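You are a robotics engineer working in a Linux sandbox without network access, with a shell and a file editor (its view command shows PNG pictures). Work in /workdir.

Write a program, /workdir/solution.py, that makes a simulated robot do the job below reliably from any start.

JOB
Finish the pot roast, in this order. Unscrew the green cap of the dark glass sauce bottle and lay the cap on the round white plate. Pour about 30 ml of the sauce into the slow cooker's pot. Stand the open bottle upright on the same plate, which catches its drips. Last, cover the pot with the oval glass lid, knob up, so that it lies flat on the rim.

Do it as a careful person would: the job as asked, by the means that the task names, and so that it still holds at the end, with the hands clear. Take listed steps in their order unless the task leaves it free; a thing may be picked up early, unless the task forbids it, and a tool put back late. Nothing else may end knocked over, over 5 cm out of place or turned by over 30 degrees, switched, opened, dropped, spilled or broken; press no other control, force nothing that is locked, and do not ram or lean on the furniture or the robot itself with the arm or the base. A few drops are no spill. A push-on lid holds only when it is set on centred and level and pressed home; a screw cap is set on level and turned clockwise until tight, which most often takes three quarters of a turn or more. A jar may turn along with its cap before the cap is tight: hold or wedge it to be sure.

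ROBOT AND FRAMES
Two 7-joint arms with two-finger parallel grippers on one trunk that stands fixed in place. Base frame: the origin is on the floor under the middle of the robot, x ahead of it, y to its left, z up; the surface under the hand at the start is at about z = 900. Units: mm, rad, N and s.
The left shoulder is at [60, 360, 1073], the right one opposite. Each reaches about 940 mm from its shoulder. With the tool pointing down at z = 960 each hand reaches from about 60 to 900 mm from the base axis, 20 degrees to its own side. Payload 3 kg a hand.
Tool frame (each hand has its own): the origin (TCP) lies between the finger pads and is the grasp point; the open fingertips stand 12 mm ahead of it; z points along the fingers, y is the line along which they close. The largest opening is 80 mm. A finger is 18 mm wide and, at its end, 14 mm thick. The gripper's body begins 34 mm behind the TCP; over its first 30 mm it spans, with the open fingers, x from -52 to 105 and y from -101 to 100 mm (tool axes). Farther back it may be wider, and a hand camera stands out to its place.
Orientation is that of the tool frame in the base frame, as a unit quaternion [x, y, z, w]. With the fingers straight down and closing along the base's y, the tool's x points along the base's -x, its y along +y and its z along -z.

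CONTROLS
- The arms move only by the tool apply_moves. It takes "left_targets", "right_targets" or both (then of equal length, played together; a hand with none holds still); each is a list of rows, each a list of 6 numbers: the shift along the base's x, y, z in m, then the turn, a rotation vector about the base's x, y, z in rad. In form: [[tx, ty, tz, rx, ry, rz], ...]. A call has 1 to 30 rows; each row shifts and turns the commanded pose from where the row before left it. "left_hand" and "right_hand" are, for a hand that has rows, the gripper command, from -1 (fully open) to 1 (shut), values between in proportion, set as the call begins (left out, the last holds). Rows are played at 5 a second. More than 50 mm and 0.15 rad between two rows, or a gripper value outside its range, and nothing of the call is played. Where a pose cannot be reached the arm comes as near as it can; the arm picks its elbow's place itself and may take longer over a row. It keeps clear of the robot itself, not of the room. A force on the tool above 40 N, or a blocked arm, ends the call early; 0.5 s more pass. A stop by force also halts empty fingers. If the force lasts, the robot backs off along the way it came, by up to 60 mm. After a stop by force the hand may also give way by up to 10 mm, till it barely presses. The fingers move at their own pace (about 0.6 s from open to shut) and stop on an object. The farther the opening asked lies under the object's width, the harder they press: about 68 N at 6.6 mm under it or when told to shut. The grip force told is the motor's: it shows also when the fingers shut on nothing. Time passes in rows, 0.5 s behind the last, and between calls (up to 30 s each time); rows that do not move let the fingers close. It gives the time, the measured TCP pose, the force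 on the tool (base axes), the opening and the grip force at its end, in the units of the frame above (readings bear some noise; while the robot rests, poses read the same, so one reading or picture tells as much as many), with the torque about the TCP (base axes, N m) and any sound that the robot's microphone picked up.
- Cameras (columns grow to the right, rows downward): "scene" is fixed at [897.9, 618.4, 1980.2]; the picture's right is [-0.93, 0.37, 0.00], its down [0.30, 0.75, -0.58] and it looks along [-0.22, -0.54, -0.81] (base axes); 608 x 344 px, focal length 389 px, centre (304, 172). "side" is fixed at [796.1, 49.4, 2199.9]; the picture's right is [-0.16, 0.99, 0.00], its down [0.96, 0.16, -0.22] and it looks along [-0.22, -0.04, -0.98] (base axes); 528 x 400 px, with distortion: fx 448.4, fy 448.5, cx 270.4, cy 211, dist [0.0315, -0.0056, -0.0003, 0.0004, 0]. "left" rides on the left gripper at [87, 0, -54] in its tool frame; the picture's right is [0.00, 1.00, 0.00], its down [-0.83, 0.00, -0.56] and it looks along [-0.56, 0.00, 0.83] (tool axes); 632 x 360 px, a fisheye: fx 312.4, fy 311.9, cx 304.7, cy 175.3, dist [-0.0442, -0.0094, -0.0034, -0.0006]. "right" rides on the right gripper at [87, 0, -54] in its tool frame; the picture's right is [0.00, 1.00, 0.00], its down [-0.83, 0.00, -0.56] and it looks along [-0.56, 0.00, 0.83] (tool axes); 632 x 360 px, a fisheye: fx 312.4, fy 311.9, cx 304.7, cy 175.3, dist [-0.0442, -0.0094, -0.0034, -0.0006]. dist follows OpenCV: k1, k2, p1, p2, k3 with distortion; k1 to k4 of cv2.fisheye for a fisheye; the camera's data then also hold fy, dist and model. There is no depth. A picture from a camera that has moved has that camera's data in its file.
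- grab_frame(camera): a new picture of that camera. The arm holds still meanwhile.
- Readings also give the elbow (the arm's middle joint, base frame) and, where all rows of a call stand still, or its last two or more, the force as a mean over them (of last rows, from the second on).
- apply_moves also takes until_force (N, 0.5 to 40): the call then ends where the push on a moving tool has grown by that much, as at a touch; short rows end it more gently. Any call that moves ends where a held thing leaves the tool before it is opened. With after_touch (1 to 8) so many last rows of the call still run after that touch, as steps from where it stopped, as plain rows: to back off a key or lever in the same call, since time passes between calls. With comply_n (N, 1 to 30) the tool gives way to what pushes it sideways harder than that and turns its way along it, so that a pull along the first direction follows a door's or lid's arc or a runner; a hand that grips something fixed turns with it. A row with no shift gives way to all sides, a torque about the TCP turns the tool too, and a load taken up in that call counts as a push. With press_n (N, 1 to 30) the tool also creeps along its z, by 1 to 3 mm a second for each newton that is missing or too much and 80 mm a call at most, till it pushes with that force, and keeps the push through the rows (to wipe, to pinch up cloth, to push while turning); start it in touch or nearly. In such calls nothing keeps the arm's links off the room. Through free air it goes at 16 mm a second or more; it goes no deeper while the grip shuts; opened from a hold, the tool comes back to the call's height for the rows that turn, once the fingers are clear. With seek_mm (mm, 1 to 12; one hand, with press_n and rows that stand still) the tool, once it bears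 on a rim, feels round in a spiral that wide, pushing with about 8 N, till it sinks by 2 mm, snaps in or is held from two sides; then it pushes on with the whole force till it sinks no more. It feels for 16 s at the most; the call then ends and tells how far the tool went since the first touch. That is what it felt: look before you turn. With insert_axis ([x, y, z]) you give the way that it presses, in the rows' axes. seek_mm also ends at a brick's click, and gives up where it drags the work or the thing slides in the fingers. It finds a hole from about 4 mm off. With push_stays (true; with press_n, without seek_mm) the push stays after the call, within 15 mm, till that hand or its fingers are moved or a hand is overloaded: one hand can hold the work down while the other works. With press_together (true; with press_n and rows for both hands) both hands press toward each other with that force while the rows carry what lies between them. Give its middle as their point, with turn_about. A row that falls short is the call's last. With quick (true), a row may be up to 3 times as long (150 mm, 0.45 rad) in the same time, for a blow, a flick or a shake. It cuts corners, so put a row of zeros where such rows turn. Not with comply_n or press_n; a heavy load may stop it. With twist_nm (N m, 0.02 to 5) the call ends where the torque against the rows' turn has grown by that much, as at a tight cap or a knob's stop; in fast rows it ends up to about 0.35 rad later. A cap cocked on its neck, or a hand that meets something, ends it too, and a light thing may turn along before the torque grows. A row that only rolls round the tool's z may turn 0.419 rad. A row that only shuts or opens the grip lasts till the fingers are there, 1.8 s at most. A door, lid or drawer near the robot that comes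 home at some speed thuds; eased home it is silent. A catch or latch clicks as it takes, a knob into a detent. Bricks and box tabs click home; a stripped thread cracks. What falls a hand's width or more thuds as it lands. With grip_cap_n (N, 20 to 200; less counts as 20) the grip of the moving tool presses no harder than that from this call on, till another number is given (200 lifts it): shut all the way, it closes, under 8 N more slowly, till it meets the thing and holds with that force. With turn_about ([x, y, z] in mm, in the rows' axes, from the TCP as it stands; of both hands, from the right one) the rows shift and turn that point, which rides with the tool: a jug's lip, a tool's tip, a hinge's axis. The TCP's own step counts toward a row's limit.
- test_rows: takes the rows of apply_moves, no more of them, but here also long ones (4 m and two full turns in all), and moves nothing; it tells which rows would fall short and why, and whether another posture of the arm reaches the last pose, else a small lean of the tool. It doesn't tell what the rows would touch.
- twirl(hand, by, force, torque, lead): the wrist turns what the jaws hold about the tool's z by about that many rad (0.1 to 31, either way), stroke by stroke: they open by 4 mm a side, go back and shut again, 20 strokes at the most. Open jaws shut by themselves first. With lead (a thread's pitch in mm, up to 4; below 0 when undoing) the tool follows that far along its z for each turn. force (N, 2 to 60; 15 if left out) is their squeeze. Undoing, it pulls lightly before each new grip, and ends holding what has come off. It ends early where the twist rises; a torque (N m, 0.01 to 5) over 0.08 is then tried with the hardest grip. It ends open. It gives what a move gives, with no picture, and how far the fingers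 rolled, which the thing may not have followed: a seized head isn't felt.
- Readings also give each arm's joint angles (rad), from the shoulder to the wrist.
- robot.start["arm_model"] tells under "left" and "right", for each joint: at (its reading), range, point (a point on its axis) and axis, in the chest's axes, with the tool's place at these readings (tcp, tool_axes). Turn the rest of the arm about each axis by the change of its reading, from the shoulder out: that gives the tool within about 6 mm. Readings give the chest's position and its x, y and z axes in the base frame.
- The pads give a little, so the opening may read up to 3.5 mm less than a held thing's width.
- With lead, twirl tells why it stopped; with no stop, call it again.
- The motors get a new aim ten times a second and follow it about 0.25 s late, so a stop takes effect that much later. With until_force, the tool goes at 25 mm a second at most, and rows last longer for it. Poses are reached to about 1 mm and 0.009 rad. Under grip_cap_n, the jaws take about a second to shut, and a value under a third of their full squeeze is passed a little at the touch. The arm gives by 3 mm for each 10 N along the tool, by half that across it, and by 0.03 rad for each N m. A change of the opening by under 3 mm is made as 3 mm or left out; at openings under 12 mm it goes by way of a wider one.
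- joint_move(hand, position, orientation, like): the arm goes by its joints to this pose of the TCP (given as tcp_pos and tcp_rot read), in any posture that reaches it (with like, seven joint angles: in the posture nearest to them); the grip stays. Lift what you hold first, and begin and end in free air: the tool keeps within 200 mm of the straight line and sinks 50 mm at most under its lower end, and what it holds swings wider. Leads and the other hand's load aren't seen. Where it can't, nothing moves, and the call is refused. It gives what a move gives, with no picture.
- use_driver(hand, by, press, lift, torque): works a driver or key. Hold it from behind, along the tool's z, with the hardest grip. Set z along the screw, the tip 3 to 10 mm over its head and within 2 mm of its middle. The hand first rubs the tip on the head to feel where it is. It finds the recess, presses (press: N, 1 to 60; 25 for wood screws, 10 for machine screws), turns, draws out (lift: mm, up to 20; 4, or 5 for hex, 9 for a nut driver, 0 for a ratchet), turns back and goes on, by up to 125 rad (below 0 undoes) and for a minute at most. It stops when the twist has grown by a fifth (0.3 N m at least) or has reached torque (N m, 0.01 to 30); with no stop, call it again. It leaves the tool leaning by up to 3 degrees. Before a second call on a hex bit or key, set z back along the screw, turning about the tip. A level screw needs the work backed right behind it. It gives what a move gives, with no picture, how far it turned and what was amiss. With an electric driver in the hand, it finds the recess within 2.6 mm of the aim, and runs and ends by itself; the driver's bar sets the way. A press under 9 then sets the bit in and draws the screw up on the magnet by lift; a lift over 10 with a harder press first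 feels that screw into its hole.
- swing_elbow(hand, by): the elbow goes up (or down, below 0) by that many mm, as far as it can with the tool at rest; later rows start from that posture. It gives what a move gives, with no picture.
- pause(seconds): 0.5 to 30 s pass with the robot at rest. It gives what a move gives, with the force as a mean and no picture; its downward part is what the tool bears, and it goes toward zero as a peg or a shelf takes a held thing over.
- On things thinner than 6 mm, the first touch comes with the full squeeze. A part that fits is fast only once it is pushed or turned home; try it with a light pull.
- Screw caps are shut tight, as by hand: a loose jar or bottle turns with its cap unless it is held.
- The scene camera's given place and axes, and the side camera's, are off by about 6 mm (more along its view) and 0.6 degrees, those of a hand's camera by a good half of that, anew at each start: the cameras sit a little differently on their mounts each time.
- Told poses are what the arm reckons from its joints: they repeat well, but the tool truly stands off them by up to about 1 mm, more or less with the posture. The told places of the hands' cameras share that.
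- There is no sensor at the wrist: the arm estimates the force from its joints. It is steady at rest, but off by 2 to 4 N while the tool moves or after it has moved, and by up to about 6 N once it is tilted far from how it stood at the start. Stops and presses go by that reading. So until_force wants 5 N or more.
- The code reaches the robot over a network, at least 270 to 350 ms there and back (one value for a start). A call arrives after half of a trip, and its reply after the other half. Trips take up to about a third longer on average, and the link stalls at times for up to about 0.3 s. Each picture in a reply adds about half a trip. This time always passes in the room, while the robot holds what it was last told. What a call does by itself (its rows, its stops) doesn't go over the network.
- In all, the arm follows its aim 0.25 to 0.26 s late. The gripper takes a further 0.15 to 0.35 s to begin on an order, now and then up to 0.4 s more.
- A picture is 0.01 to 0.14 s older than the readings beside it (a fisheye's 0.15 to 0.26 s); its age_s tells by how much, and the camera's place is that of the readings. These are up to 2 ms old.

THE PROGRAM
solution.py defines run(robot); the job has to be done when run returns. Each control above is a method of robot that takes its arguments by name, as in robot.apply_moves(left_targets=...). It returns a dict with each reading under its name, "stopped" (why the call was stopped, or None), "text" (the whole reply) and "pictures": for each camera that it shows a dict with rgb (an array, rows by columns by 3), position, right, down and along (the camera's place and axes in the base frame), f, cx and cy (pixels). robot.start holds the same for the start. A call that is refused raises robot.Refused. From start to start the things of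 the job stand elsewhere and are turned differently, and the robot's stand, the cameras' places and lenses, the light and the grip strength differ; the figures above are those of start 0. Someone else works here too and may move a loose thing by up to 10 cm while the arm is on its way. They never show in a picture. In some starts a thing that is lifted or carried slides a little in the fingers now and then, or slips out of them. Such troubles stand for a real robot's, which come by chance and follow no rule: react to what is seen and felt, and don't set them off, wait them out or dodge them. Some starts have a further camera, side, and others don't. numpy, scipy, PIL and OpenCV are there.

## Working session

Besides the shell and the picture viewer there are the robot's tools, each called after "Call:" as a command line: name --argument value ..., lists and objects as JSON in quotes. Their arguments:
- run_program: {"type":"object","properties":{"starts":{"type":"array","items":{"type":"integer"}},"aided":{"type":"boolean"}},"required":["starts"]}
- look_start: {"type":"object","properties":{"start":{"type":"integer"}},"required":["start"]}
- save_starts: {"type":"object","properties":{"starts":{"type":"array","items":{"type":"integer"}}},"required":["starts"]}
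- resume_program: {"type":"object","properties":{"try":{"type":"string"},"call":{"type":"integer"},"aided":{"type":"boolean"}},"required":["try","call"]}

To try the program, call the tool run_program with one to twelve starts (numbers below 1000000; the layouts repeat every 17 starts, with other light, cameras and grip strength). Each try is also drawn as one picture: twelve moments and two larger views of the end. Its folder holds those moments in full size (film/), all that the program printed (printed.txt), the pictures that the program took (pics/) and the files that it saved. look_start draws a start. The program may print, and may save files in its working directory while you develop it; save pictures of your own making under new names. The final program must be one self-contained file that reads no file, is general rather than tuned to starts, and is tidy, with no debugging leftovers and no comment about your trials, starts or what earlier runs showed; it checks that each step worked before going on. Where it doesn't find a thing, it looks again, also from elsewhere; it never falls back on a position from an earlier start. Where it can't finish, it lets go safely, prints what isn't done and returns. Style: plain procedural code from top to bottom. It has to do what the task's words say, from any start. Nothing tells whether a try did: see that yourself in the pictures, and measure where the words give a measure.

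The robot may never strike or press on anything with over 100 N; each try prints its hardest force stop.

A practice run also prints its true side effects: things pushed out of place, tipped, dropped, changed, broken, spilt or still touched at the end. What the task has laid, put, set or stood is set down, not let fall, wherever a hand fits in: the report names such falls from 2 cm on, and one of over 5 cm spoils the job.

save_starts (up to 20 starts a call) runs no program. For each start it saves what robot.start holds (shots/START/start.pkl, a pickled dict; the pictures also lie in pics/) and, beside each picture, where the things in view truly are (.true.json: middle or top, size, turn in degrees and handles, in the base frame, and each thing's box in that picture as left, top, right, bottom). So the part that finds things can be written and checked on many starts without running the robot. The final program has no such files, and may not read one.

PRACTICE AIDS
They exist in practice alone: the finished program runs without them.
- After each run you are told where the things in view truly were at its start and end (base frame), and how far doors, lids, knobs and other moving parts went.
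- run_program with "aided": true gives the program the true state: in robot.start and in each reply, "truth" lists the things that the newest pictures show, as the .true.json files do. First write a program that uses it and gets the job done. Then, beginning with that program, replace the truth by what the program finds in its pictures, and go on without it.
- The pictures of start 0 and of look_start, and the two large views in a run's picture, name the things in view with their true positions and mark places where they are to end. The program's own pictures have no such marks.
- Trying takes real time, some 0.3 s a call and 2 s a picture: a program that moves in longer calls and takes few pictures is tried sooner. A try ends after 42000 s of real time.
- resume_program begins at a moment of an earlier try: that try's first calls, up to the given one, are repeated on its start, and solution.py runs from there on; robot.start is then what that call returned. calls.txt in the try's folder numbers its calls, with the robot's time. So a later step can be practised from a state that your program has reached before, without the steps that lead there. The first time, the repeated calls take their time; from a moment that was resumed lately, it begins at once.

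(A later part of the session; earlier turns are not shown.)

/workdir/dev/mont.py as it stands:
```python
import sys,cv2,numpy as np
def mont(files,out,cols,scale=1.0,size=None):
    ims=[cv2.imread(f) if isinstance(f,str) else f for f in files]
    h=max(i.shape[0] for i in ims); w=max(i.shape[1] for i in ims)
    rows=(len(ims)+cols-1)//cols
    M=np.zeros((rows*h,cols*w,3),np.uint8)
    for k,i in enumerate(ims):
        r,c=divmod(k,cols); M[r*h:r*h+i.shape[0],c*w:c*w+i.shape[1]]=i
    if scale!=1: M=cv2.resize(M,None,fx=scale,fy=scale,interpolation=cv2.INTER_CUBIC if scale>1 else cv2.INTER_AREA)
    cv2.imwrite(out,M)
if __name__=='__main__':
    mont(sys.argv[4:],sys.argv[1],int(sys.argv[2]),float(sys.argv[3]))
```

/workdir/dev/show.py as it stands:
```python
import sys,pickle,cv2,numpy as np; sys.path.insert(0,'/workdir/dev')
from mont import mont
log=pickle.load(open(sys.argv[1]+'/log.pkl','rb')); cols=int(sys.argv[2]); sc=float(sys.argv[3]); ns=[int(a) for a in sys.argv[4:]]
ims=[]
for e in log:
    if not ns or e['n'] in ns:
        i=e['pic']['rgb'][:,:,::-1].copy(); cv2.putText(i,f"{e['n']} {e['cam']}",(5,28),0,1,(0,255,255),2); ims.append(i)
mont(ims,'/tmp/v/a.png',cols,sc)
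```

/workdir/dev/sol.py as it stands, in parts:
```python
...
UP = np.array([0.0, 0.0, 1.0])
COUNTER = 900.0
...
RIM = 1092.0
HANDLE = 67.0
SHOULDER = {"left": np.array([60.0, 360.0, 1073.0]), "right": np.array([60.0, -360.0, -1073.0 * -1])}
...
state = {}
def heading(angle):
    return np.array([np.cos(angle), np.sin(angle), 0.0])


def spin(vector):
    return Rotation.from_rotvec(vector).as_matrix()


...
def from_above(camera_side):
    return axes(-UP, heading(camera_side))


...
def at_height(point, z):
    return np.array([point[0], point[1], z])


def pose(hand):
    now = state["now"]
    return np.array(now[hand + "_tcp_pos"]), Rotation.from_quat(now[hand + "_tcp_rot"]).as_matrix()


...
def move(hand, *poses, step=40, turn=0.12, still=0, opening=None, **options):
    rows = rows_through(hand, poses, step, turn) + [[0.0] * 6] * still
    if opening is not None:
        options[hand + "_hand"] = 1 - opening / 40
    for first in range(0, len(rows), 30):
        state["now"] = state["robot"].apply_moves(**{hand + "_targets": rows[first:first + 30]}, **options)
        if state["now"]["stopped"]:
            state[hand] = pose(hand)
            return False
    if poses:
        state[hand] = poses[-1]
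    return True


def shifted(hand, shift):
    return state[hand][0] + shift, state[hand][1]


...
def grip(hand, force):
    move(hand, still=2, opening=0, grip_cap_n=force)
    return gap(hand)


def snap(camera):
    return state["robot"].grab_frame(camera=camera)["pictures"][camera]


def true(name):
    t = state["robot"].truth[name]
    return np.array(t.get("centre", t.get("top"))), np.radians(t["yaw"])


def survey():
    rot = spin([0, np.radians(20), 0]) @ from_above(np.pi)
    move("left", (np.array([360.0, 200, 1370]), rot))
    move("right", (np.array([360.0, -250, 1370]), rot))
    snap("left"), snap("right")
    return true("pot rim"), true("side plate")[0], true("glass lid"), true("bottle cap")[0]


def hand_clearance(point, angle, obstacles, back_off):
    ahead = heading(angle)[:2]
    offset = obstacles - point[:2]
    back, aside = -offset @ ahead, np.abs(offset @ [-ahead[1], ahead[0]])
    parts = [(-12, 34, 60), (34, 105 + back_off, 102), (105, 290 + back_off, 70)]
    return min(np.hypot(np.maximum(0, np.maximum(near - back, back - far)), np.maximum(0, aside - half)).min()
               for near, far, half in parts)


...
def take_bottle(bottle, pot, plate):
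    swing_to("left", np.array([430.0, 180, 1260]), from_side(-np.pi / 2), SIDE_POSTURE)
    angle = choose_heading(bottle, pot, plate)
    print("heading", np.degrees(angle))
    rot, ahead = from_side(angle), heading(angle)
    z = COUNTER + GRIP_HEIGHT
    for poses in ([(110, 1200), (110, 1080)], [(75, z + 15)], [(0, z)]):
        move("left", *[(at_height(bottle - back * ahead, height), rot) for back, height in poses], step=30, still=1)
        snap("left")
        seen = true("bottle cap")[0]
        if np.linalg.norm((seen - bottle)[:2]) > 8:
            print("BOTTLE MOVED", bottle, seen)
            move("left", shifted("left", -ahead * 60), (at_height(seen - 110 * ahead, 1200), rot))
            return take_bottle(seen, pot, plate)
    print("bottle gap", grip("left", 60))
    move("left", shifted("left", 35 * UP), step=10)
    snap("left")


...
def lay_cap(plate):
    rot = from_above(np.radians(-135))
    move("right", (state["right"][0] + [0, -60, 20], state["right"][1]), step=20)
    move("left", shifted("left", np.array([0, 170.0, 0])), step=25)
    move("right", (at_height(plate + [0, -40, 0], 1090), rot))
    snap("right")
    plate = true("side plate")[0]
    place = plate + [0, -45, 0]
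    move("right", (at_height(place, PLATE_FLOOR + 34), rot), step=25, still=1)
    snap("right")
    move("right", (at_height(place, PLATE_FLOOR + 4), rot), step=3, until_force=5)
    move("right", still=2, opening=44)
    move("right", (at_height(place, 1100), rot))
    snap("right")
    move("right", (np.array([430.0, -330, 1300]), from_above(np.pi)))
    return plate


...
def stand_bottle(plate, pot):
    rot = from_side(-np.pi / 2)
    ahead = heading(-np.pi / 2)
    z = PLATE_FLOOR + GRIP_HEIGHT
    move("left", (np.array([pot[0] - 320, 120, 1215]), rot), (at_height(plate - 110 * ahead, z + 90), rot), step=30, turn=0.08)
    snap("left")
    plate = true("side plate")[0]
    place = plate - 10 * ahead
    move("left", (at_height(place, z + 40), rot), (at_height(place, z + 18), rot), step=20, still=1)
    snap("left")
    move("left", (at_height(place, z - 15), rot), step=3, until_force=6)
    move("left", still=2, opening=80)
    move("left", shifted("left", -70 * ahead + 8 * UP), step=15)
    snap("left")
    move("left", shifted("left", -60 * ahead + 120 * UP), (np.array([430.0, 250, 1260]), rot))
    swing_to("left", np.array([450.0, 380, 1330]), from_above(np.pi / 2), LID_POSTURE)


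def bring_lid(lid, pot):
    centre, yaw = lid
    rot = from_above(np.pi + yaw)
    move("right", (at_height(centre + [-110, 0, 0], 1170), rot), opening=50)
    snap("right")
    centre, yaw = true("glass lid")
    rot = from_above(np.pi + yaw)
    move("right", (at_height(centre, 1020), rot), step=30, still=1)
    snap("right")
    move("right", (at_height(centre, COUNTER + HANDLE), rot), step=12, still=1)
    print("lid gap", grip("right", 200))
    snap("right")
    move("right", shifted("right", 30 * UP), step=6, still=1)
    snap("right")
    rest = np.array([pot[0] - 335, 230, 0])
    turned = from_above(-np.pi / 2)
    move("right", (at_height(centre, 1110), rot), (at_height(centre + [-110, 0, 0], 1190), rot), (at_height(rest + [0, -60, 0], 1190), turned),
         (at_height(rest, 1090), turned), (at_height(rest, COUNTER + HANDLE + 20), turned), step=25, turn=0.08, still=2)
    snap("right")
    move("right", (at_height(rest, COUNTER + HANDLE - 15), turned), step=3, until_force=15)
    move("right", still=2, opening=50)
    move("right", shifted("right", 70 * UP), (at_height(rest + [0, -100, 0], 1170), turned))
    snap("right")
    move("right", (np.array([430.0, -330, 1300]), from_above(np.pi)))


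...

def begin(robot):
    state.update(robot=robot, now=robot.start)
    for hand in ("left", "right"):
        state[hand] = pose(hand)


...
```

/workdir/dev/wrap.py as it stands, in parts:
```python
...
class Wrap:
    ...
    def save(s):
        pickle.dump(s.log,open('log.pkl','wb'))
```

View /tmp/v/a.png

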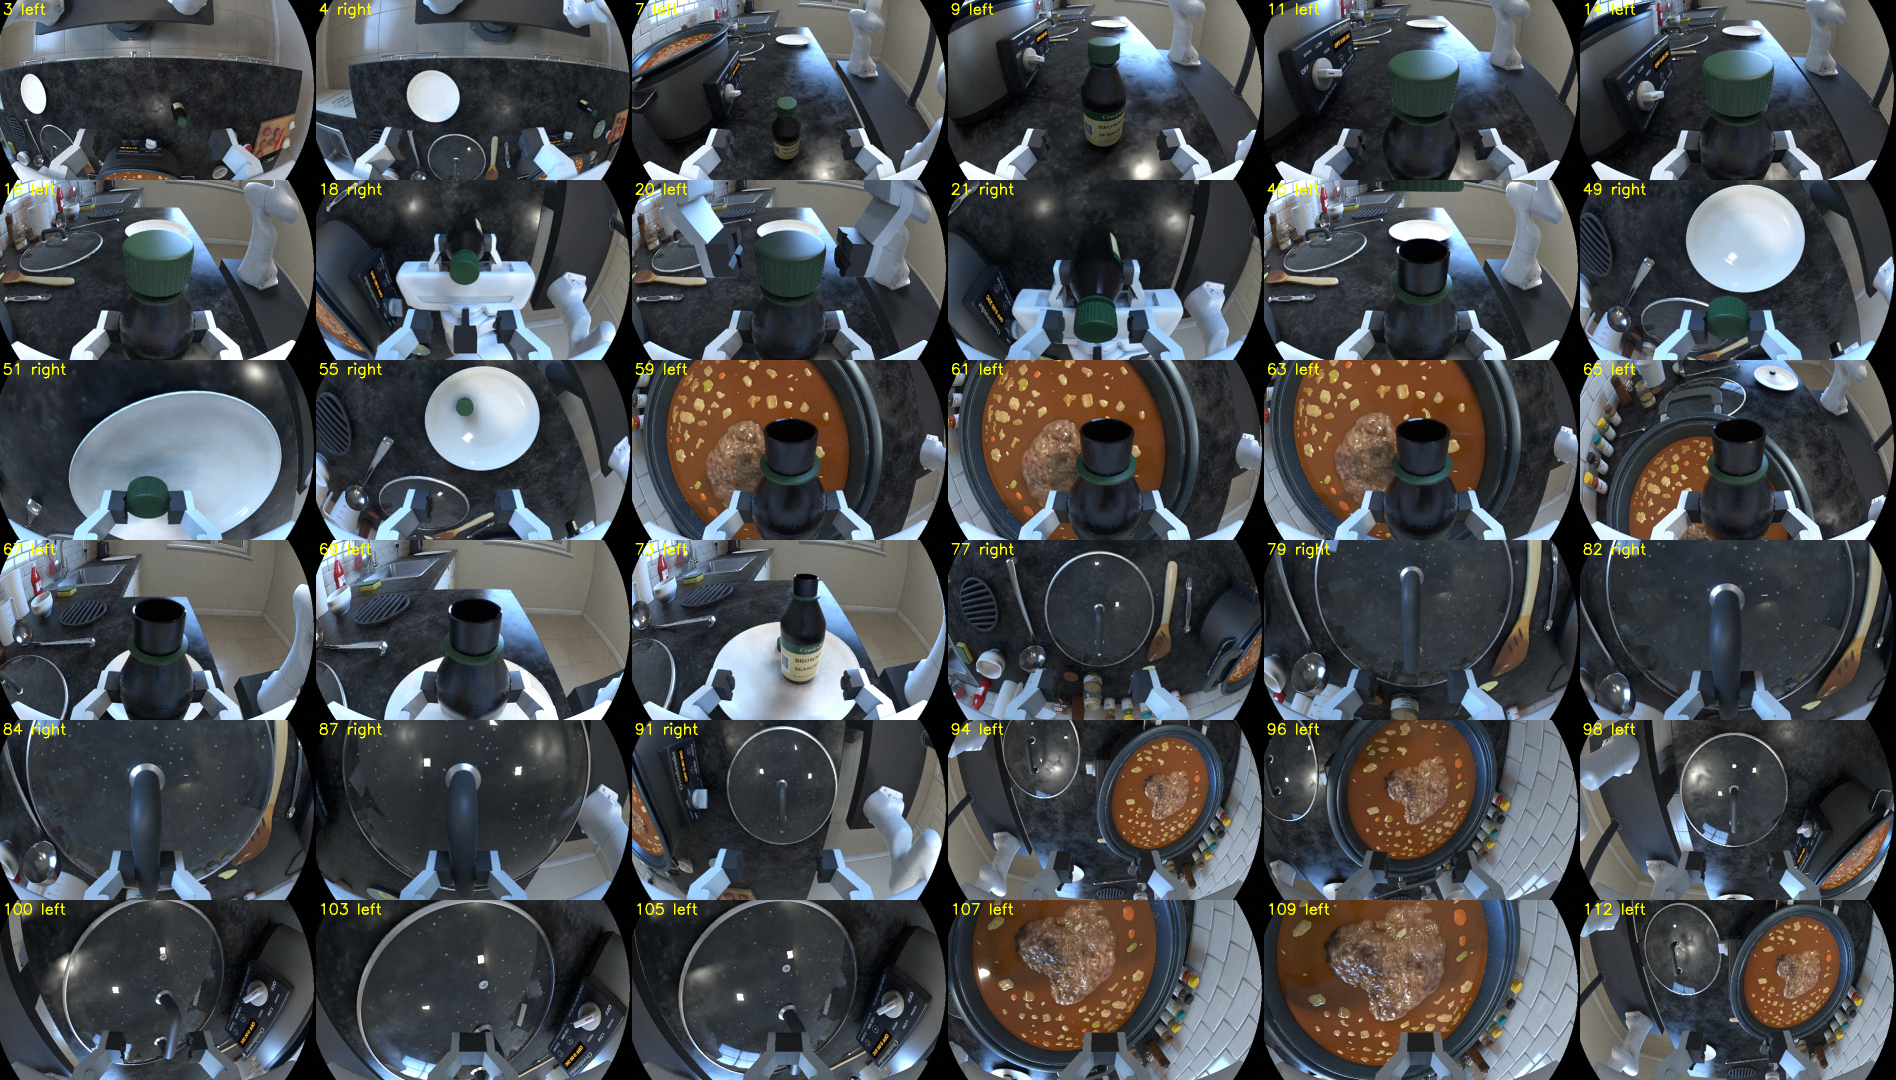

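```bash
cd /workdir
python3 - <<'E'
import re
s=open('dev/sol.py').read()
a=s.index('def survey():'); b=s.index('def hand_clearance')
s=s[:a]+'''def survey():
    move("left", (np.array([500.0, 330, 1370]), from_above(np.pi / 2)))
    move("right", (np.array([500.0, -430, 1370]), from_above(-np.pi / 2)))
    snap("left"), snap("right")
    return true("pot rim"), true("side plate")[0], true("glass lid"), true("bottle cap")[0]


'''+s[b:]
s=s.replace("(110, 1080)","(110, 1095)")
a=s.index('def bring_lid'); b=s.index('def begin')
s=s[:a]+'''def take_lid(hand, centre, yaw, side, lean):
    for attempt in range(5):
        along = yaw + np.pi * np.round((side - yaw) / np.pi)
        upright = from_above(along)
        move(hand, (at_height(centre + 100 * heading(along), 1150), upright), opening=44)
        snap(hand)
        centre, yaw = true("glass lid")
        along = yaw + np.pi * np.round((side - yaw) / np.pi)
        rot = spin(-lean * heading(along)) @ from_above(along)
        handle = at_height(centre, COUNTER + HANDLE)
        for back in (45, 0):
            move(hand, (handle - back * rot[:, 2], rot), step=30 if back else 12, still=1)
            snap(hand)
            seen, yaw = true("glass lid")
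            if np.linalg.norm((seen - centre)[:2]) > 5:
                print("LID MOVED", centre, seen)
                centre = seen
                move(hand, shifted(hand, -50 * rot[:, 2]))
                break
        else:
            print("lid gap", grip(hand, 200))
            move(hand, shifted(hand, 30 * UP), step=6, still=1)
            snap(hand)
            return centre


def bring_lid(lid, pot, plate):
    centre = take_lid("right", *lid, np.pi, 0)
    rot = state["right"][1]
    rest = np.array([pot[0] - 335, max(plate[1] + 310, 120), 0])
    turned = from_above(-np.pi / 2)
    move("right", (at_height(centre, 1110), rot), (at_height(centre + [-110, 0, 0], 1190), rot), (at_height(rest + [0, -60, 0], 1190), turned),
         (at_height(rest, 1090), turned), (at_height(rest, COUNTER + HANDLE + 20), turned), step=25, turn=0.08, still=2)
    snap("right")
    move("right", (at_height(rest, COUNTER + HANDLE - 15), turned), step=3, until_force=12)
    move("right", still=2, opening=50)
    move("right", shifted("right", 70 * UP), (at_height(rest + [0, -100, 0], 1170), turned))
    snap("right")
    move("right", (np.array([430.0, -380, 1300]), turned))


def cover(pot):
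    centre, yaw = true("glass lid")
    reach = np.linalg.norm((pot - SHOULDER["left"])[:2])
    lean = np.clip((reach - 670) / 270, 0, 0.4)
    rot = spin([0, -lean, 0]) @ from_above(np.pi / 2)
    move("left", (at_height(pot + [-60, 60, 0], 1260), rot), opening=44)
    snap("left")
    move("left", (at_height(pot + [0, 0, 0], 1200), rot))
    snap("left")
    move("left", (at_height(centre + [0, 100, 0], 1240), from_above(np.pi / 2)))
    centre = take_lid("left", centre, yaw, np.pi / 2, lean)
    move("left", (at_height(centre, 1200), rot), (at_height(pot, 1200), rot), (at_height(pot, RIM + HANDLE + 18), rot), step=25, still=2)
    snap("left")
    move("left", (at_height(pot, RIM + HANDLE - 15), rot), step=2, until_force=15)
    snap("left")
    move("left", still=2, opening=44)
    move("left", shifted("left", -50 * rot[:, 2]), (at_height(pot + [-60, 60, 0], 1260), rot), step=25)
    snap("left")
    move("left", (np.array([450.0, 380, 1330]), from_above(np.pi / 2)))


'''+s[b:]
s=s.replace("bring_lid(lid, pot)\n","bring_lid(lid, pot, plate)\n")
s=s.replace('''    move("left", still=2, opening=80)
''','''    snap("left")
    move("left", still=2, opening=56)
    snap("left")
    move("left", still=2, opening=80)
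    snap("left")
''')
s=s.replace('''move("right", (np.array([430.0, -330, 1300]), from_above(np.pi)))
    return plate''','''move("right", (np.array([450.0, -480, 1330]), from_above(np.radians(-135))))
    return plate''')
s=s.replace('''            state[hand] = pose(hand)
            return False''','''            state[hand] = pose(hand)
            if "until_force" not in options:
                print(state["now"]["text"][-400:])
                for k in range(2):
                    snap(hand), snap("scene")
                raise SystemError("stop")
            return False''')
open('dev/sol.py','w').write(s)
E
cat > solution.py <<'E'
import sys; sys.path.insert(0,'/workdir/dev')
import sol, wrap
def run(robot):
    w=wrap.Wrap(robot); sol.state['dry']=True
    try: sol.run(w)
    except SystemError: pass
    finally: w.save()
E
```

```text
(no output)
```

Call:
run_program --starts '[10,11,12,9]' --aided true

```text
start 10: the program ran to its end; ended at 210 s after 113 calls; force stops 0; side effects: none; picture: runs/013_start10/film.png
truly, at the start (base frame, mm): browning sauce bottle middle [274.0, 157.0, 963.0], turned -150.0 degrees; side plate middle [323.0, -209.0, 910.0], turned 169.0 degrees; slow cooker pot middle [700.0, 200.0, 1036.0], turned -90.0 degrees; glass lid middle [692.0, -246.0, 938.0], turned -2.0 degrees; pot rim top [700.0, 200.0, 1092.0], turned -90.0 degrees; onion piece middle [619.0, 204.0, 1066.0], turned -6.0 degrees; onion piece middle [624.0, 277.0, 1065.0], turned -162.0 degrees; onion piece middle [644.0, 182.0, 1066.0], turned -128.0 degrees; onion piece middle [658.0, 140.0, 1065.0], turned -114.0 degrees; bottle cap middle [274.0, 157.0, 1021.0], turned -150.0 degrees; onion piece middle [678.0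, 329.0, 1066.0], turned -82.0 degrees
truly, at the end (base frame, mm): browning sauce bottle middle [320.0, -204.0, 969.0], turned -116.0 degrees; side plate middle [325.0, -216.0, 910.0], turned 171.0 degrees; slow cooker pot middle [700.0, 200.0, 1036.0], turned -90.0 degrees; glass lid middle [701.0, 200.0, 1131.0], turned 90.0 degrees; pot rim top [700.0, 200.0, 1092.0], turned -90.0 degrees; onion piece middle [631.0, 299.0, 1066.0], turned -26.0 degrees; onion piece middle [624.0, 277.0, 1065.0], turned -162.0 degrees; onion piece middle [645.0, 314.0, 1065.0], turned -9.0 degrees; onion piece middle [647.0, 302.0, 1065.0], turned -1.0 degrees; onion piece middle [657.0, 324.0, 1066.0], turned -21.0 degrees; onion piece middle [678.0, 329.0, 1066.0], turned -82.0 degrees; onion piece middle [673.0, 297.0, 1067.0], turned -43.0 degrees; onion piece middle [619.0, 204.0, 1066.0], turned -6.0 degrees; onion piece middle [702.0, 335.0, 1066.0], turned -29.0 degrees; onion piece middle [721.0, 331.0, 1066.0], turned -143.0 degrees; onion piece middle [644.0, 182.0, 1066.0], turned -128.0 degrees
truly, parts that move: heat dial turns from -60 (shut) to 60 (open) degrees: -60 at the start, -60 to -60 on the way, -60 at the end; clear key slides from 0 (shut) to 2 (open) mm: -0 at the start, -0 to -0 on the way, -0 at the end; timer key slides from 0 (shut) to 2 (open) mm: -0 at the start, -0 to -0 on the way, -0 at the end; crockery cupboard drawer slides from 0 (shut) to 475 (open) mm: 0 at the start, 0 to 0 on the way, 0 at the end
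heading -119.99999999999999
bottle gap 46.0
strokes 5
lid gap 14.3
lid gap 14.5

start 11: the program ran to its end; ended at 212 s after 113 calls; force stops 0; side effects: carrot bit was pushed out of place; onion bit was pushed out of place; picture: runs/013_start11/film.png
truly, at the start (base frame, mm): browning sauce bottle middle [512.0, -168.0, 963.0], turned -42.0 degrees; side plate middle [403.0, -355.0, 910.0], turned 17.0 degrees; slow cooker pot middle [750.0, 100.0, 1036.0], turned -90.0 degrees; glass lid middle [742.0, -346.0, 938.0], turned -2.0 degrees; pot rim top [750.0, 100.0, 1092.0], turned -90.0 degrees; onion piece middle [669.0, 104.0, 1066.0], turned -6.0 degrees; onion piece middle [674.0, 177.0, 1065.0], turned -162.0 degrees; onion piece middle [694.0, 82.0, 1066.0], turned -128.0 degrees; heat dial middle [586.0, 145.0, 972.0], turned to -60.0 degrees (shut -60.0, open 60.0); onion piece middle [728.0, 229.0, 1066.0], turned -82.0 degrees; beef roast middle [749.0, 125.0, 1026.0], turned -91.0 degrees; bottle cap middle [512.0, -168.0, 1021.0], turned -41.0 degrees; onion piece middle [796.0, 23.0, 1065.0], turned -45.0 degrees
truly, at the end (base frame, mm): browning sauce bottle middle [405.0, -352.0, 969.0], turned -61.0 degrees; side plate middle [404.0, -362.0, 910.0], turned 21.0 degrees; slow cooker pot middle [751.0, 100.0, 1036.0], turned -90.0 degrees; glass lid middle [748.0, 100.0, 1131.0], turned 90.0 degrees; pot rim top [751.0, 100.0, 1092.0], turned -90.0 degrees; bottle cap middle [406.0, -405.0, 914.0], turned 146.0 degrees; onion piece middle [679.0, 195.0, 1067.0], turned -40.0 degrees; onion piece middle [693.0, 214.0, 1066.0], turned 5.0 degrees; onion piece middle [707.0, 225.0, 1066.0], turned -19.0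 degrees; onion piece middle [667.0, 173.0, 1065.0], turned -165.0 degrees; onion piece middle [697.0, 201.0, 1065.0], turned 18.0 degrees; onion piece middle [728.0, 229.0, 1066.0], turned -78.0 degrees; onion piece middle [723.0, 198.0, 1067.0], turned -45.0 degrees; onion piece middle [755.0, 237.0, 1066.0], turned -25.0 degrees; onion piece middle [663.0, 101.0, 1066.0], turned 7.0 degrees; onion piece middle [776.0, 232.0, 1065.0], turned -136.0 degrees
truly, parts that move: heat dial turns from -60 (shut) to 60 (open) degrees: -60 at the start, -60 to -60 on the way, -60 at the end; clear key slides from 0 (shut) to 2 (open) mm: -0 at the start, -0 to -0 on the way, -0 at the end; timer key slides from 0 (shut) to 2 (open) mm: -0 at the start, -0 to -0 on the way, -0 at the end
heading -70.0
bottle gap 45.9
strokes 5
lid gap 14.3
lid gap 14.6

start 12: the program ran to its end; ended at 20 s after 12 calls; force stops 1, the hardest at 43 N; side effects: cooker is still touched; heat dial is still touched; picture: runs/013_start12/film.png
truly, at the start (base frame, mm): browning sauce bottle middle [529.0, 128.0, 963.0], turned -52.0 degrees; side plate middle [403.0, -279.0, 910.0], turned 53.0 degrees; slow cooker pot middle [750.0, 150.0, 1036.0], turned -90.0 degrees; glass lid middle [742.0, -296.0, 938.0], turned -2.0 degrees; pot rim top [750.0, 150.0, 1092.0], turned -90.0 degrees; bottle cap middle [529.0, 128.0, 1021.0], turned -52.0 degrees; onion piece middle [669.0, 154.0, 1066.0], turned -6.0 degrees; onion piece middle [674.0, 227.0, 1065.0], turned -162.0 degrees; onion piece middle [694.0, 132.0, 1066.0], turned -128.0 degrees; onion piece middle [728.0, 279.0, 1066.0], turned -82.0 degrees; heat dial middle [586.0, 195.0, 972.0], turned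 to -60.0 degrees (shut -60.0, open 60.0)
truly, at the end (base frame, mm): browning sauce bottle middle [529.0, 128.0, 963.0], turned -52.0 degrees; side plate middle [403.0, -279.0, 910.0], turned 53.0 degrees; slow cooker pot middle [750.0, 150.0, 1036.0], turned -90.0 degrees; glass lid middle [742.0, -296.0, 938.0], turned -2.0 degrees; pot rim top [750.0, 150.0, 1092.0], turned -90.0 degrees; heat dial middle [586.0, 195.0, 972.0], turned to -60.0 degrees (shut -60.0, open 60.0); bottle cap middle [529.0, 128.0, 1021.0], turned -52.0 degrees; timer key middle [595.0, 131.0, 963.0], slid to -0.0 (shut 0.0, open 2.0); clear key middle [595.0, 92.0, 963.0], slid to -0.0 (shut 0.0, open 2.0); onion piece middle [674.0, 227.0, 1065.0], turned -162.0 degrees; onion piece middle [669.0, 154.0, 1066.0], turned -6.0 degrees; onion piece middle [694.0, 132.0, 1066.0], turned -128.0 degrees; slow cooker middle [744.0, 150.0, 991.0], turned -90.0 degrees; onion piece middle [728.0, 279.0, 1066.0], turned -82.0 degrees; beef roast middle [749.0, 175.0, 1026.0], turned -91.0 degrees; carrot slice middle [820.0, 218.0, 1064.0], turned -58.0 degrees
truly, parts that move: heat dial turns from -60 (shut) to 60 (open) degrees: -60 at the start, -60 to -60 on the way, -60 at the end; timer key slides from 0 (shut) to 2 (open) mm: -0 at the start, -0 to -0 on the way, -0 at the end; clear key slides from 0 (shut) to 2 (open) mm: -0 at the start, -0 to -0 on the way, -0 at the end
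heading -90.0
w: [65.3, -385.0, 1399.1]
left joints allow a turn about the tool's z of: [4.014, -1.571]
chest position: [-0.1, 0.0, 1073.0]
chest axes: [[1.0, -0.0002, 0.0002], [0.0002, 1.0, 0.0], [-0.0002, 0.0, 1.0]]
stops so far: 1, the hardest at 43 N
stopped in row 5 (left hand): the force on the tool passed its limit at 43 N (the readings are from after the stop); the commanded pose is now the measured one

start 9: the program ran to its end; ended at 49 s after 28 calls; force stops 1, the hardest at 55 N; side effects: pot is still touched; picture: runs/013_start9/film.png
truly, at the start (base frame, mm): browning sauce bottle middle [553.0, -61.0, 963.0], turned -175.0 degrees; side plate middle [378.0, -167.0, 910.0], turned 108.0 degrees; slow cooker pot middle [750.0, 100.0, 1036.0], turned -90.0 degrees; glass lid middle [742.0, -346.0, 938.0], turned -2.0 degrees; pot rim top [750.0, 100.0, 1092.0], turned -90.0 degrees; onion piece middle [674.0, 177.0, 1065.0], turned -162.0 degrees; onion piece middle [669.0, 104.0, 1066.0], turned -6.0 degrees; onion piece middle [694.0, 82.0, 1066.0], turned -128.0 degrees; onion piece middle [728.0, 229.0, 1066.0], turned -82.0 degrees; onion piece middle [708.0, 40.0, 1065.0], turned -114.0 degrees; heat dial middle [586.0, 145.0, 972.0], turned to -60.0 degrees (shut -60.0, open 60.0); bottle cap middle [553.0, -61.0, 1021.0], turned -175.0 degrees
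truly, at the end (base frame, mm): browning sauce bottle middle [545.0, -66.0, 963.0], turned -145.0 degrees; side plate middle [378.0, -167.0, 910.0], turned 108.0 degrees; slow cooker pot middle [750.0, 103.0, 1036.0], turned -91.0 degrees; glass lid middle [742.0, -346.0, 938.0], turned -2.0 degrees; pot rim top [750.0, 103.0, 1092.0], turned -91.0 degrees; bottle cap middle [545.0, -66.0, 1021.0], turned -145.0 degrees; onion piece middle [663.0, 16.0, 1066.0], turned -65.0 degrees; clear key middle [595.0, 42.0, 963.0], slid to -0.0 (shut 0.0, open 2.0); onion piece middle [690.0, -14.0, 1067.0], turned -69.0 degrees; onion piece middle [708.0, -19.0, 1066.0], turned -46.0 degrees; onion piece middle [699.0, 7.0, 1066.0], turned -55.0 degrees; onion piece middle [728.0, -28.0, 1065.0], turned -168.0 degrees; onion piece middle [720.0, -5.0, 1067.0], turned -104.0 degrees; onion piece middle [736.0, -38.0, 1066.0], turned -8.0 degrees; celery slice middle [732.0, -14.0, 1066.0], turned -15.0 degrees; onion piece middle [728.0, 12.0, 1065.0], turned -63.0 degrees
truly, parts that move: heat dial turns from -60 (shut) to 60 (open) degrees: -60 at the start, -60 to -60 on the way, -60 at the end; clear key slides from 0 (shut) to 2 (open) mm: -0 at the start, -0 to -0 on the way, -0 at the end; timer key slides from 0 (shut) to 2 (open) mm: -0 at the start, -0 to -0 on the way, -0 at the end
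heading -20.0
bottle gap 0.0
 -312.0, 1380.0]
right joints allow a turn about the tool's z of: [3.316, -2.269]
chest position: [0.3, -0.1, 1072.9]
chest axes: [[1.0, 0.0003, -0.0003], [-0.0003, 1.0, 0.0002], [0.0003, -0.0002, 1.0]]
stops so far: 1, the hardest at 55 N
stopped in row 9 (right hand): the force on the tool passed its limit at 55 N (the readings are from after the stop); the commanded pose is now the measured one
```

```bash
cd /workdir; ls runs | tail -4
```

```text
013_start10
013_start11
013_start12
013_start9
```

```bash
cd /workdir
cat > dev/tr.sh <<'E'
#!/bin/bash
sed -n "$2p" /workdir/runs/$1/trace.txt | sed -e 's/apply_moves //; s/_targets//; s/stopped in row.*force on the tool changed.*/TOUCH/' -e "s/[{}',]//g; s/\.0\b//g; s/(browni /(B /; s/(side p /(P /; s/(glass  /(L /; s/(bottle /(C /" | cut -c1-${3:-170}
E
chmod +x dev/tr.sh; echo == 9; dev/tr.sh 013_start9 5,13 330; echo == 11; dev/tr.sh 013_start11 '55,113' | grep -v "pic right" | cut -c1-130 | awk 'NR<22 || NR>36'
```

```text
== 9
5 12.9 joint_move hand: left l [429.5 180.1 1260.3] F[0.7 -1.5 0.5] gap 80.1/0.1 q[-0.24 -0.55 0.12 2.55 1.57 1.72 1.13]  
6 16 left: 16 l [449 -13.2 1202.4] F[1.4 0.4 1.1] gap 80.1/0 q[-0.58 -1.25 1.29 2.34 2.85 0.24 1.45]  
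7 pic left [(B [553 -61 963] -175 0) (P [378 -167 910] 108 0) (L [742 -346 938] -2 0) (C [553 -61 1021] -175 0)]
8 17.7 left: 5 l [448.7 -12.9 1202.8] F[1.3 0.4 1.4] gap 80.1/0.1 q[-0.58 -1.25 1.29 2.34 2.85 0.24 1.44]  
9 pic left [(B [553 -61 963] -175 0) (P [378 -167 910] 108 0) (L [742 -346 938] -2 0) (C [553 -61 1021] -175 0)]
10 20 left: 4 l [519.5 -39 1187.5] F[2 0.3 1.9] gap 80.1/0 q[-0.85 -1.33 1.4 2.18 2.83 0.32 1.6]  
11 pic left [(B [553 -61 963] -175 0) (P [378 -167 910] 108 0) (L [742 -346 938] -2 0) (C [553 -61 1021] -175 0)]
12 22.7 left: 2 grip_cap_n: 60 left_hand: 1 l [519.3 -39 1187.5] F[1.9 0.3 1.9] gap 0/47.2 q[-0.85 -1.33 1.4 2.18 2.83 0.32 1.6]  
13 24.4 left: 4 l [519 -39 1222.6] F[1.3 0.5 -1] gap 0/47.6 q[-0.84 -1.25 1.35 2.14 2.73 0.29 1.59]  
== 11
56 101 right: 7 r [449.4 -479.7 1331.4] F[1.1 0.7 -0.6] gap 43.7/0 q[-0.03 -0.41 -0.19 1.81 -0.08 1.73 -1]  
57 107.2 left: 27 l [704.3 115.2 1159] F[1.9 0.5 1.2] gap 45.9/66.1 q[-0.05 0.41 0.35 1.39 0.4 1.33 1.58]  
58 pic left [(B [705 119 1157] -52 60) (P [404 -362 910] 21 0) (L [742 -346 938] -2 0)]
59 110.2 left: 8 l [700.9 93.9 1180.9] F[2.1 -0.6 -0.2] gap 45.9/65.5 q[-0.27 0.46 0.53 1.48 0.94 1.35 1.33]  
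60 pic left [(B [701 96 1177] -69 25) (P [404 -362 910] 21 0) (L [742 -346 938] -2 0)]
61 117 left: 24 l [402.8 -245.2 1063.4] F[3.3 0.9 1.3] gap 45.9/65.3 q[0.07 0.47 0.95 2.03 2.21 0.73 0.33]  
62 pic left [(B [403 -245 1059] -61 0) (P [404 -362 910] 21 0) (L [742 -346 938] -2 0) (C [406 -405 914] 146 0)]
63 120 left: 9 l [405.1 -351.7 991.3] F[2 -2.6 2.5] gap 45.9/65.9 q[0.4 0.84 0.8 1.63 2.21 0.6 0.19]  
64 pic left [(B [405 -352 987] -61 0) (P [404 -362 910] 21 0) (L [742 -346 938] -2 0) (C [406 -405 914] 146 0)]
65 123.1 left: 11 until_force: 6 l [404.8 -351.9 973.4] F[3 -1.1 3.9] gap 45.9/65.6 q[0.41 0.88 0.79 1.62 2.21 0.62 0.17] TOUCH
66 pic left [(B [405 -352 969] -61 0) (P [404 -362 910] 21 0) (L [742 -346 938] -2 0) (C [406 -405 914] 146 0)]
67 125.7 left: 2 left_hand: -0.3999999999999999 l [404.2 -352.9 972.2] F[2.9 -0.5 4.3] gap 55.9/0.2 q[0.41 0.88 0.79 1.62 2.21 0.6
68 pic left [(B [405 -352 969] -61 0) (P [404 -362 910] 21 0) (L [742 -346 938] -2 0) (C [406 -405 914] 146 0)]
69 127.7 left: 2 left_hand: -1 l [404.5 -352.7 972.4] F[3 -0.4 4.3] gap 79.9/0.1 q[0.41 0.88 0.79 1.62 2.21 0.62 0.17]  
70 pic left [(B [405 -352 969] -61 0) (P [404 -362 910] 21 0) (L [742 -346 938] -2 0) (C [406 -405 914] 146 0)]
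71 130.1 left: 5 l [403.9 -282.4 980.9] F[3.5 -1.7 4.4] gap 79.9/0 q[0.23 0.72 0.83 1.89 2.22 0.73 0.16]  
72 pic left [(B [405 -352 969] -61 0) (P [404 -362 910] 21 0) (L [742 -346 938] -2 0) (C [406 -405 914] 146 0)]
73 134.8 left: 17 l [427.8 249.4 1259.4] F[3 -3 3.5] gap 79.9/0.1 q[-0.52 -0.5 0.16 2.51 1.47 1.94 1.1]  
74 139.5 joint_move hand: left l [450.3 380.1 1329.7] F[3.5 -0.5 0.4] gap 79.9/0.1 q[-0 -0.45 -0.03 1.86 -0.01 1.73 -1.61]  
75 142 right: 8 right_hand: -0.10000000000000009 r [642.7 -341.5 1149.8] F[-0.8 -0.2 0.2] gap 43.7/0 q[0.01 0.06 0.02 1.79 0 1.29 
77 144.7 right: 7 r [742 -345.7 1012.8] F[-0.8 -0.2 0.5] gap 43.7/0.2 q[0.01 0.46 0.01 1.58 -0.01 1.1 0.06]  
98 pic left [(B [405 -352 969] -61 0) (P [404 -362 910] 21 0) (L [416 120 938] 90 0)]
99 186.2 left: 7 l [405.2 119.8 1010.7] F[2.2 0.6 2.1] gap 44/0.1 q[0.21 -0.43 0.45 2.71 0.06 0.62 -0.97]  
100 pic left [(B [405 -352 969] -61 0) (P [404 -362 910] 21 0) (L [416 120 938] 90 0)]
101 188.5 left: 5 l [416 120 966.6] F[2.8 0.3 1.3] gap 44/0.2 q[0.15 -0.3 0.5 2.73 -0.02 0.48 -0.91]  
102 pic left [(B [405 -352 969] -61 0) (P [404 -362 910] 21 0) (L [416 120 938] 90 0)]
103 190.7 left: 2 grip_cap_n: 200 left_hand: 1 l [415.9 120 966.6] F[2.3 0.9 1.3] gap 14.6/66 q[0.15 -0.3 0.5 2.73 -0.02 0.48 -0.9
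104 192.7 left: 6 l [416.6 119.8 996.8] F[3.6 -0.7 -5.7] gap 14.6/65.9 q[0.19 -0.37 0.46 2.7 0.02 0.57 -0.95]  
105 pic left [(B [405 -352 969] -61 0) (P [404 -362 910] 21 0) (L [417 120 968] 90 0)]
106 199.2 left: 26 l [751.1 100.4 1177.2] F[3.9 -1.7 -6.5] gap 14.6/66.2 q[0.16 0.47 0.3 1.22 -0.25 1.24 -1.1]  
107 pic left [(B [405 -352 969] -61 0) (P [404 -362 910] 21 0) (L [752 100 1149] 90 0)]
108 203.6 left: 17 until_force: 15 l [751.4 100.7 1157.5] F[1.6 1 -6.4] gap 14.3/66 q[0.16 0.47 0.3 1.28 -0.25 1.19 -1.09] TOUCH
109 pic left [(B [405 -352 969] -61 0) (P [404 -362 910] 21 0) (L [751 102 1133] 89 1)]
110 205.8 left: 2 left_hand: -0.10000000000000009 l [751.4 100.7 1158.6] F[1.7 0.2 0.9] gap 44.3/0.1 q[0.16 0.47 0.3 1.28 -0.25 1.
111 208 left: 7 l [689.3 159.5 1261] F[2.1 -1.2 -1] gap 44.3/0.1 q[0.07 0.2 0.3 1.41 -0.15 1.31 -1.19]  
112 pic left [(B [405 -352 969] -61 0) (P [404 -362 910] 21 0) (L [751 101 1131] 89 0)]
113 211.9 left: 9 l [450 378.6 1331.4] F[1.2 0.8 -0.1] gap 44.3/0 q[-0.09 -0.45 0.03 1.85 0.02 1.74 -1.64]  
```

```bash
cd /workdir; ls; ls dev runs; cat solution.py
```

```text
dev
pics
runs
shots
solution.py
start0
dev:
__pycache__
kin.py
lib0.py
mont.py
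show.py
sol.py
strip.py
tr.sh
truth.py
vis.py
wrap.py

runs:
002_start0
003_start0
004_start0
005_start0
006_start0
007_start0
008_start0
009_start0
010_start0
011_start0
012_start1
013_start10
013_start11
013_start12
013_start9
import sys; sys.path.insert(0,'/workdir/dev')
import sol, wrap
def run(robot):
    w=wrap.Wrap(robot); sol.state['dry']=True
    try: sol.run(w)
    except SystemError: pass
    finally: w.save()
```

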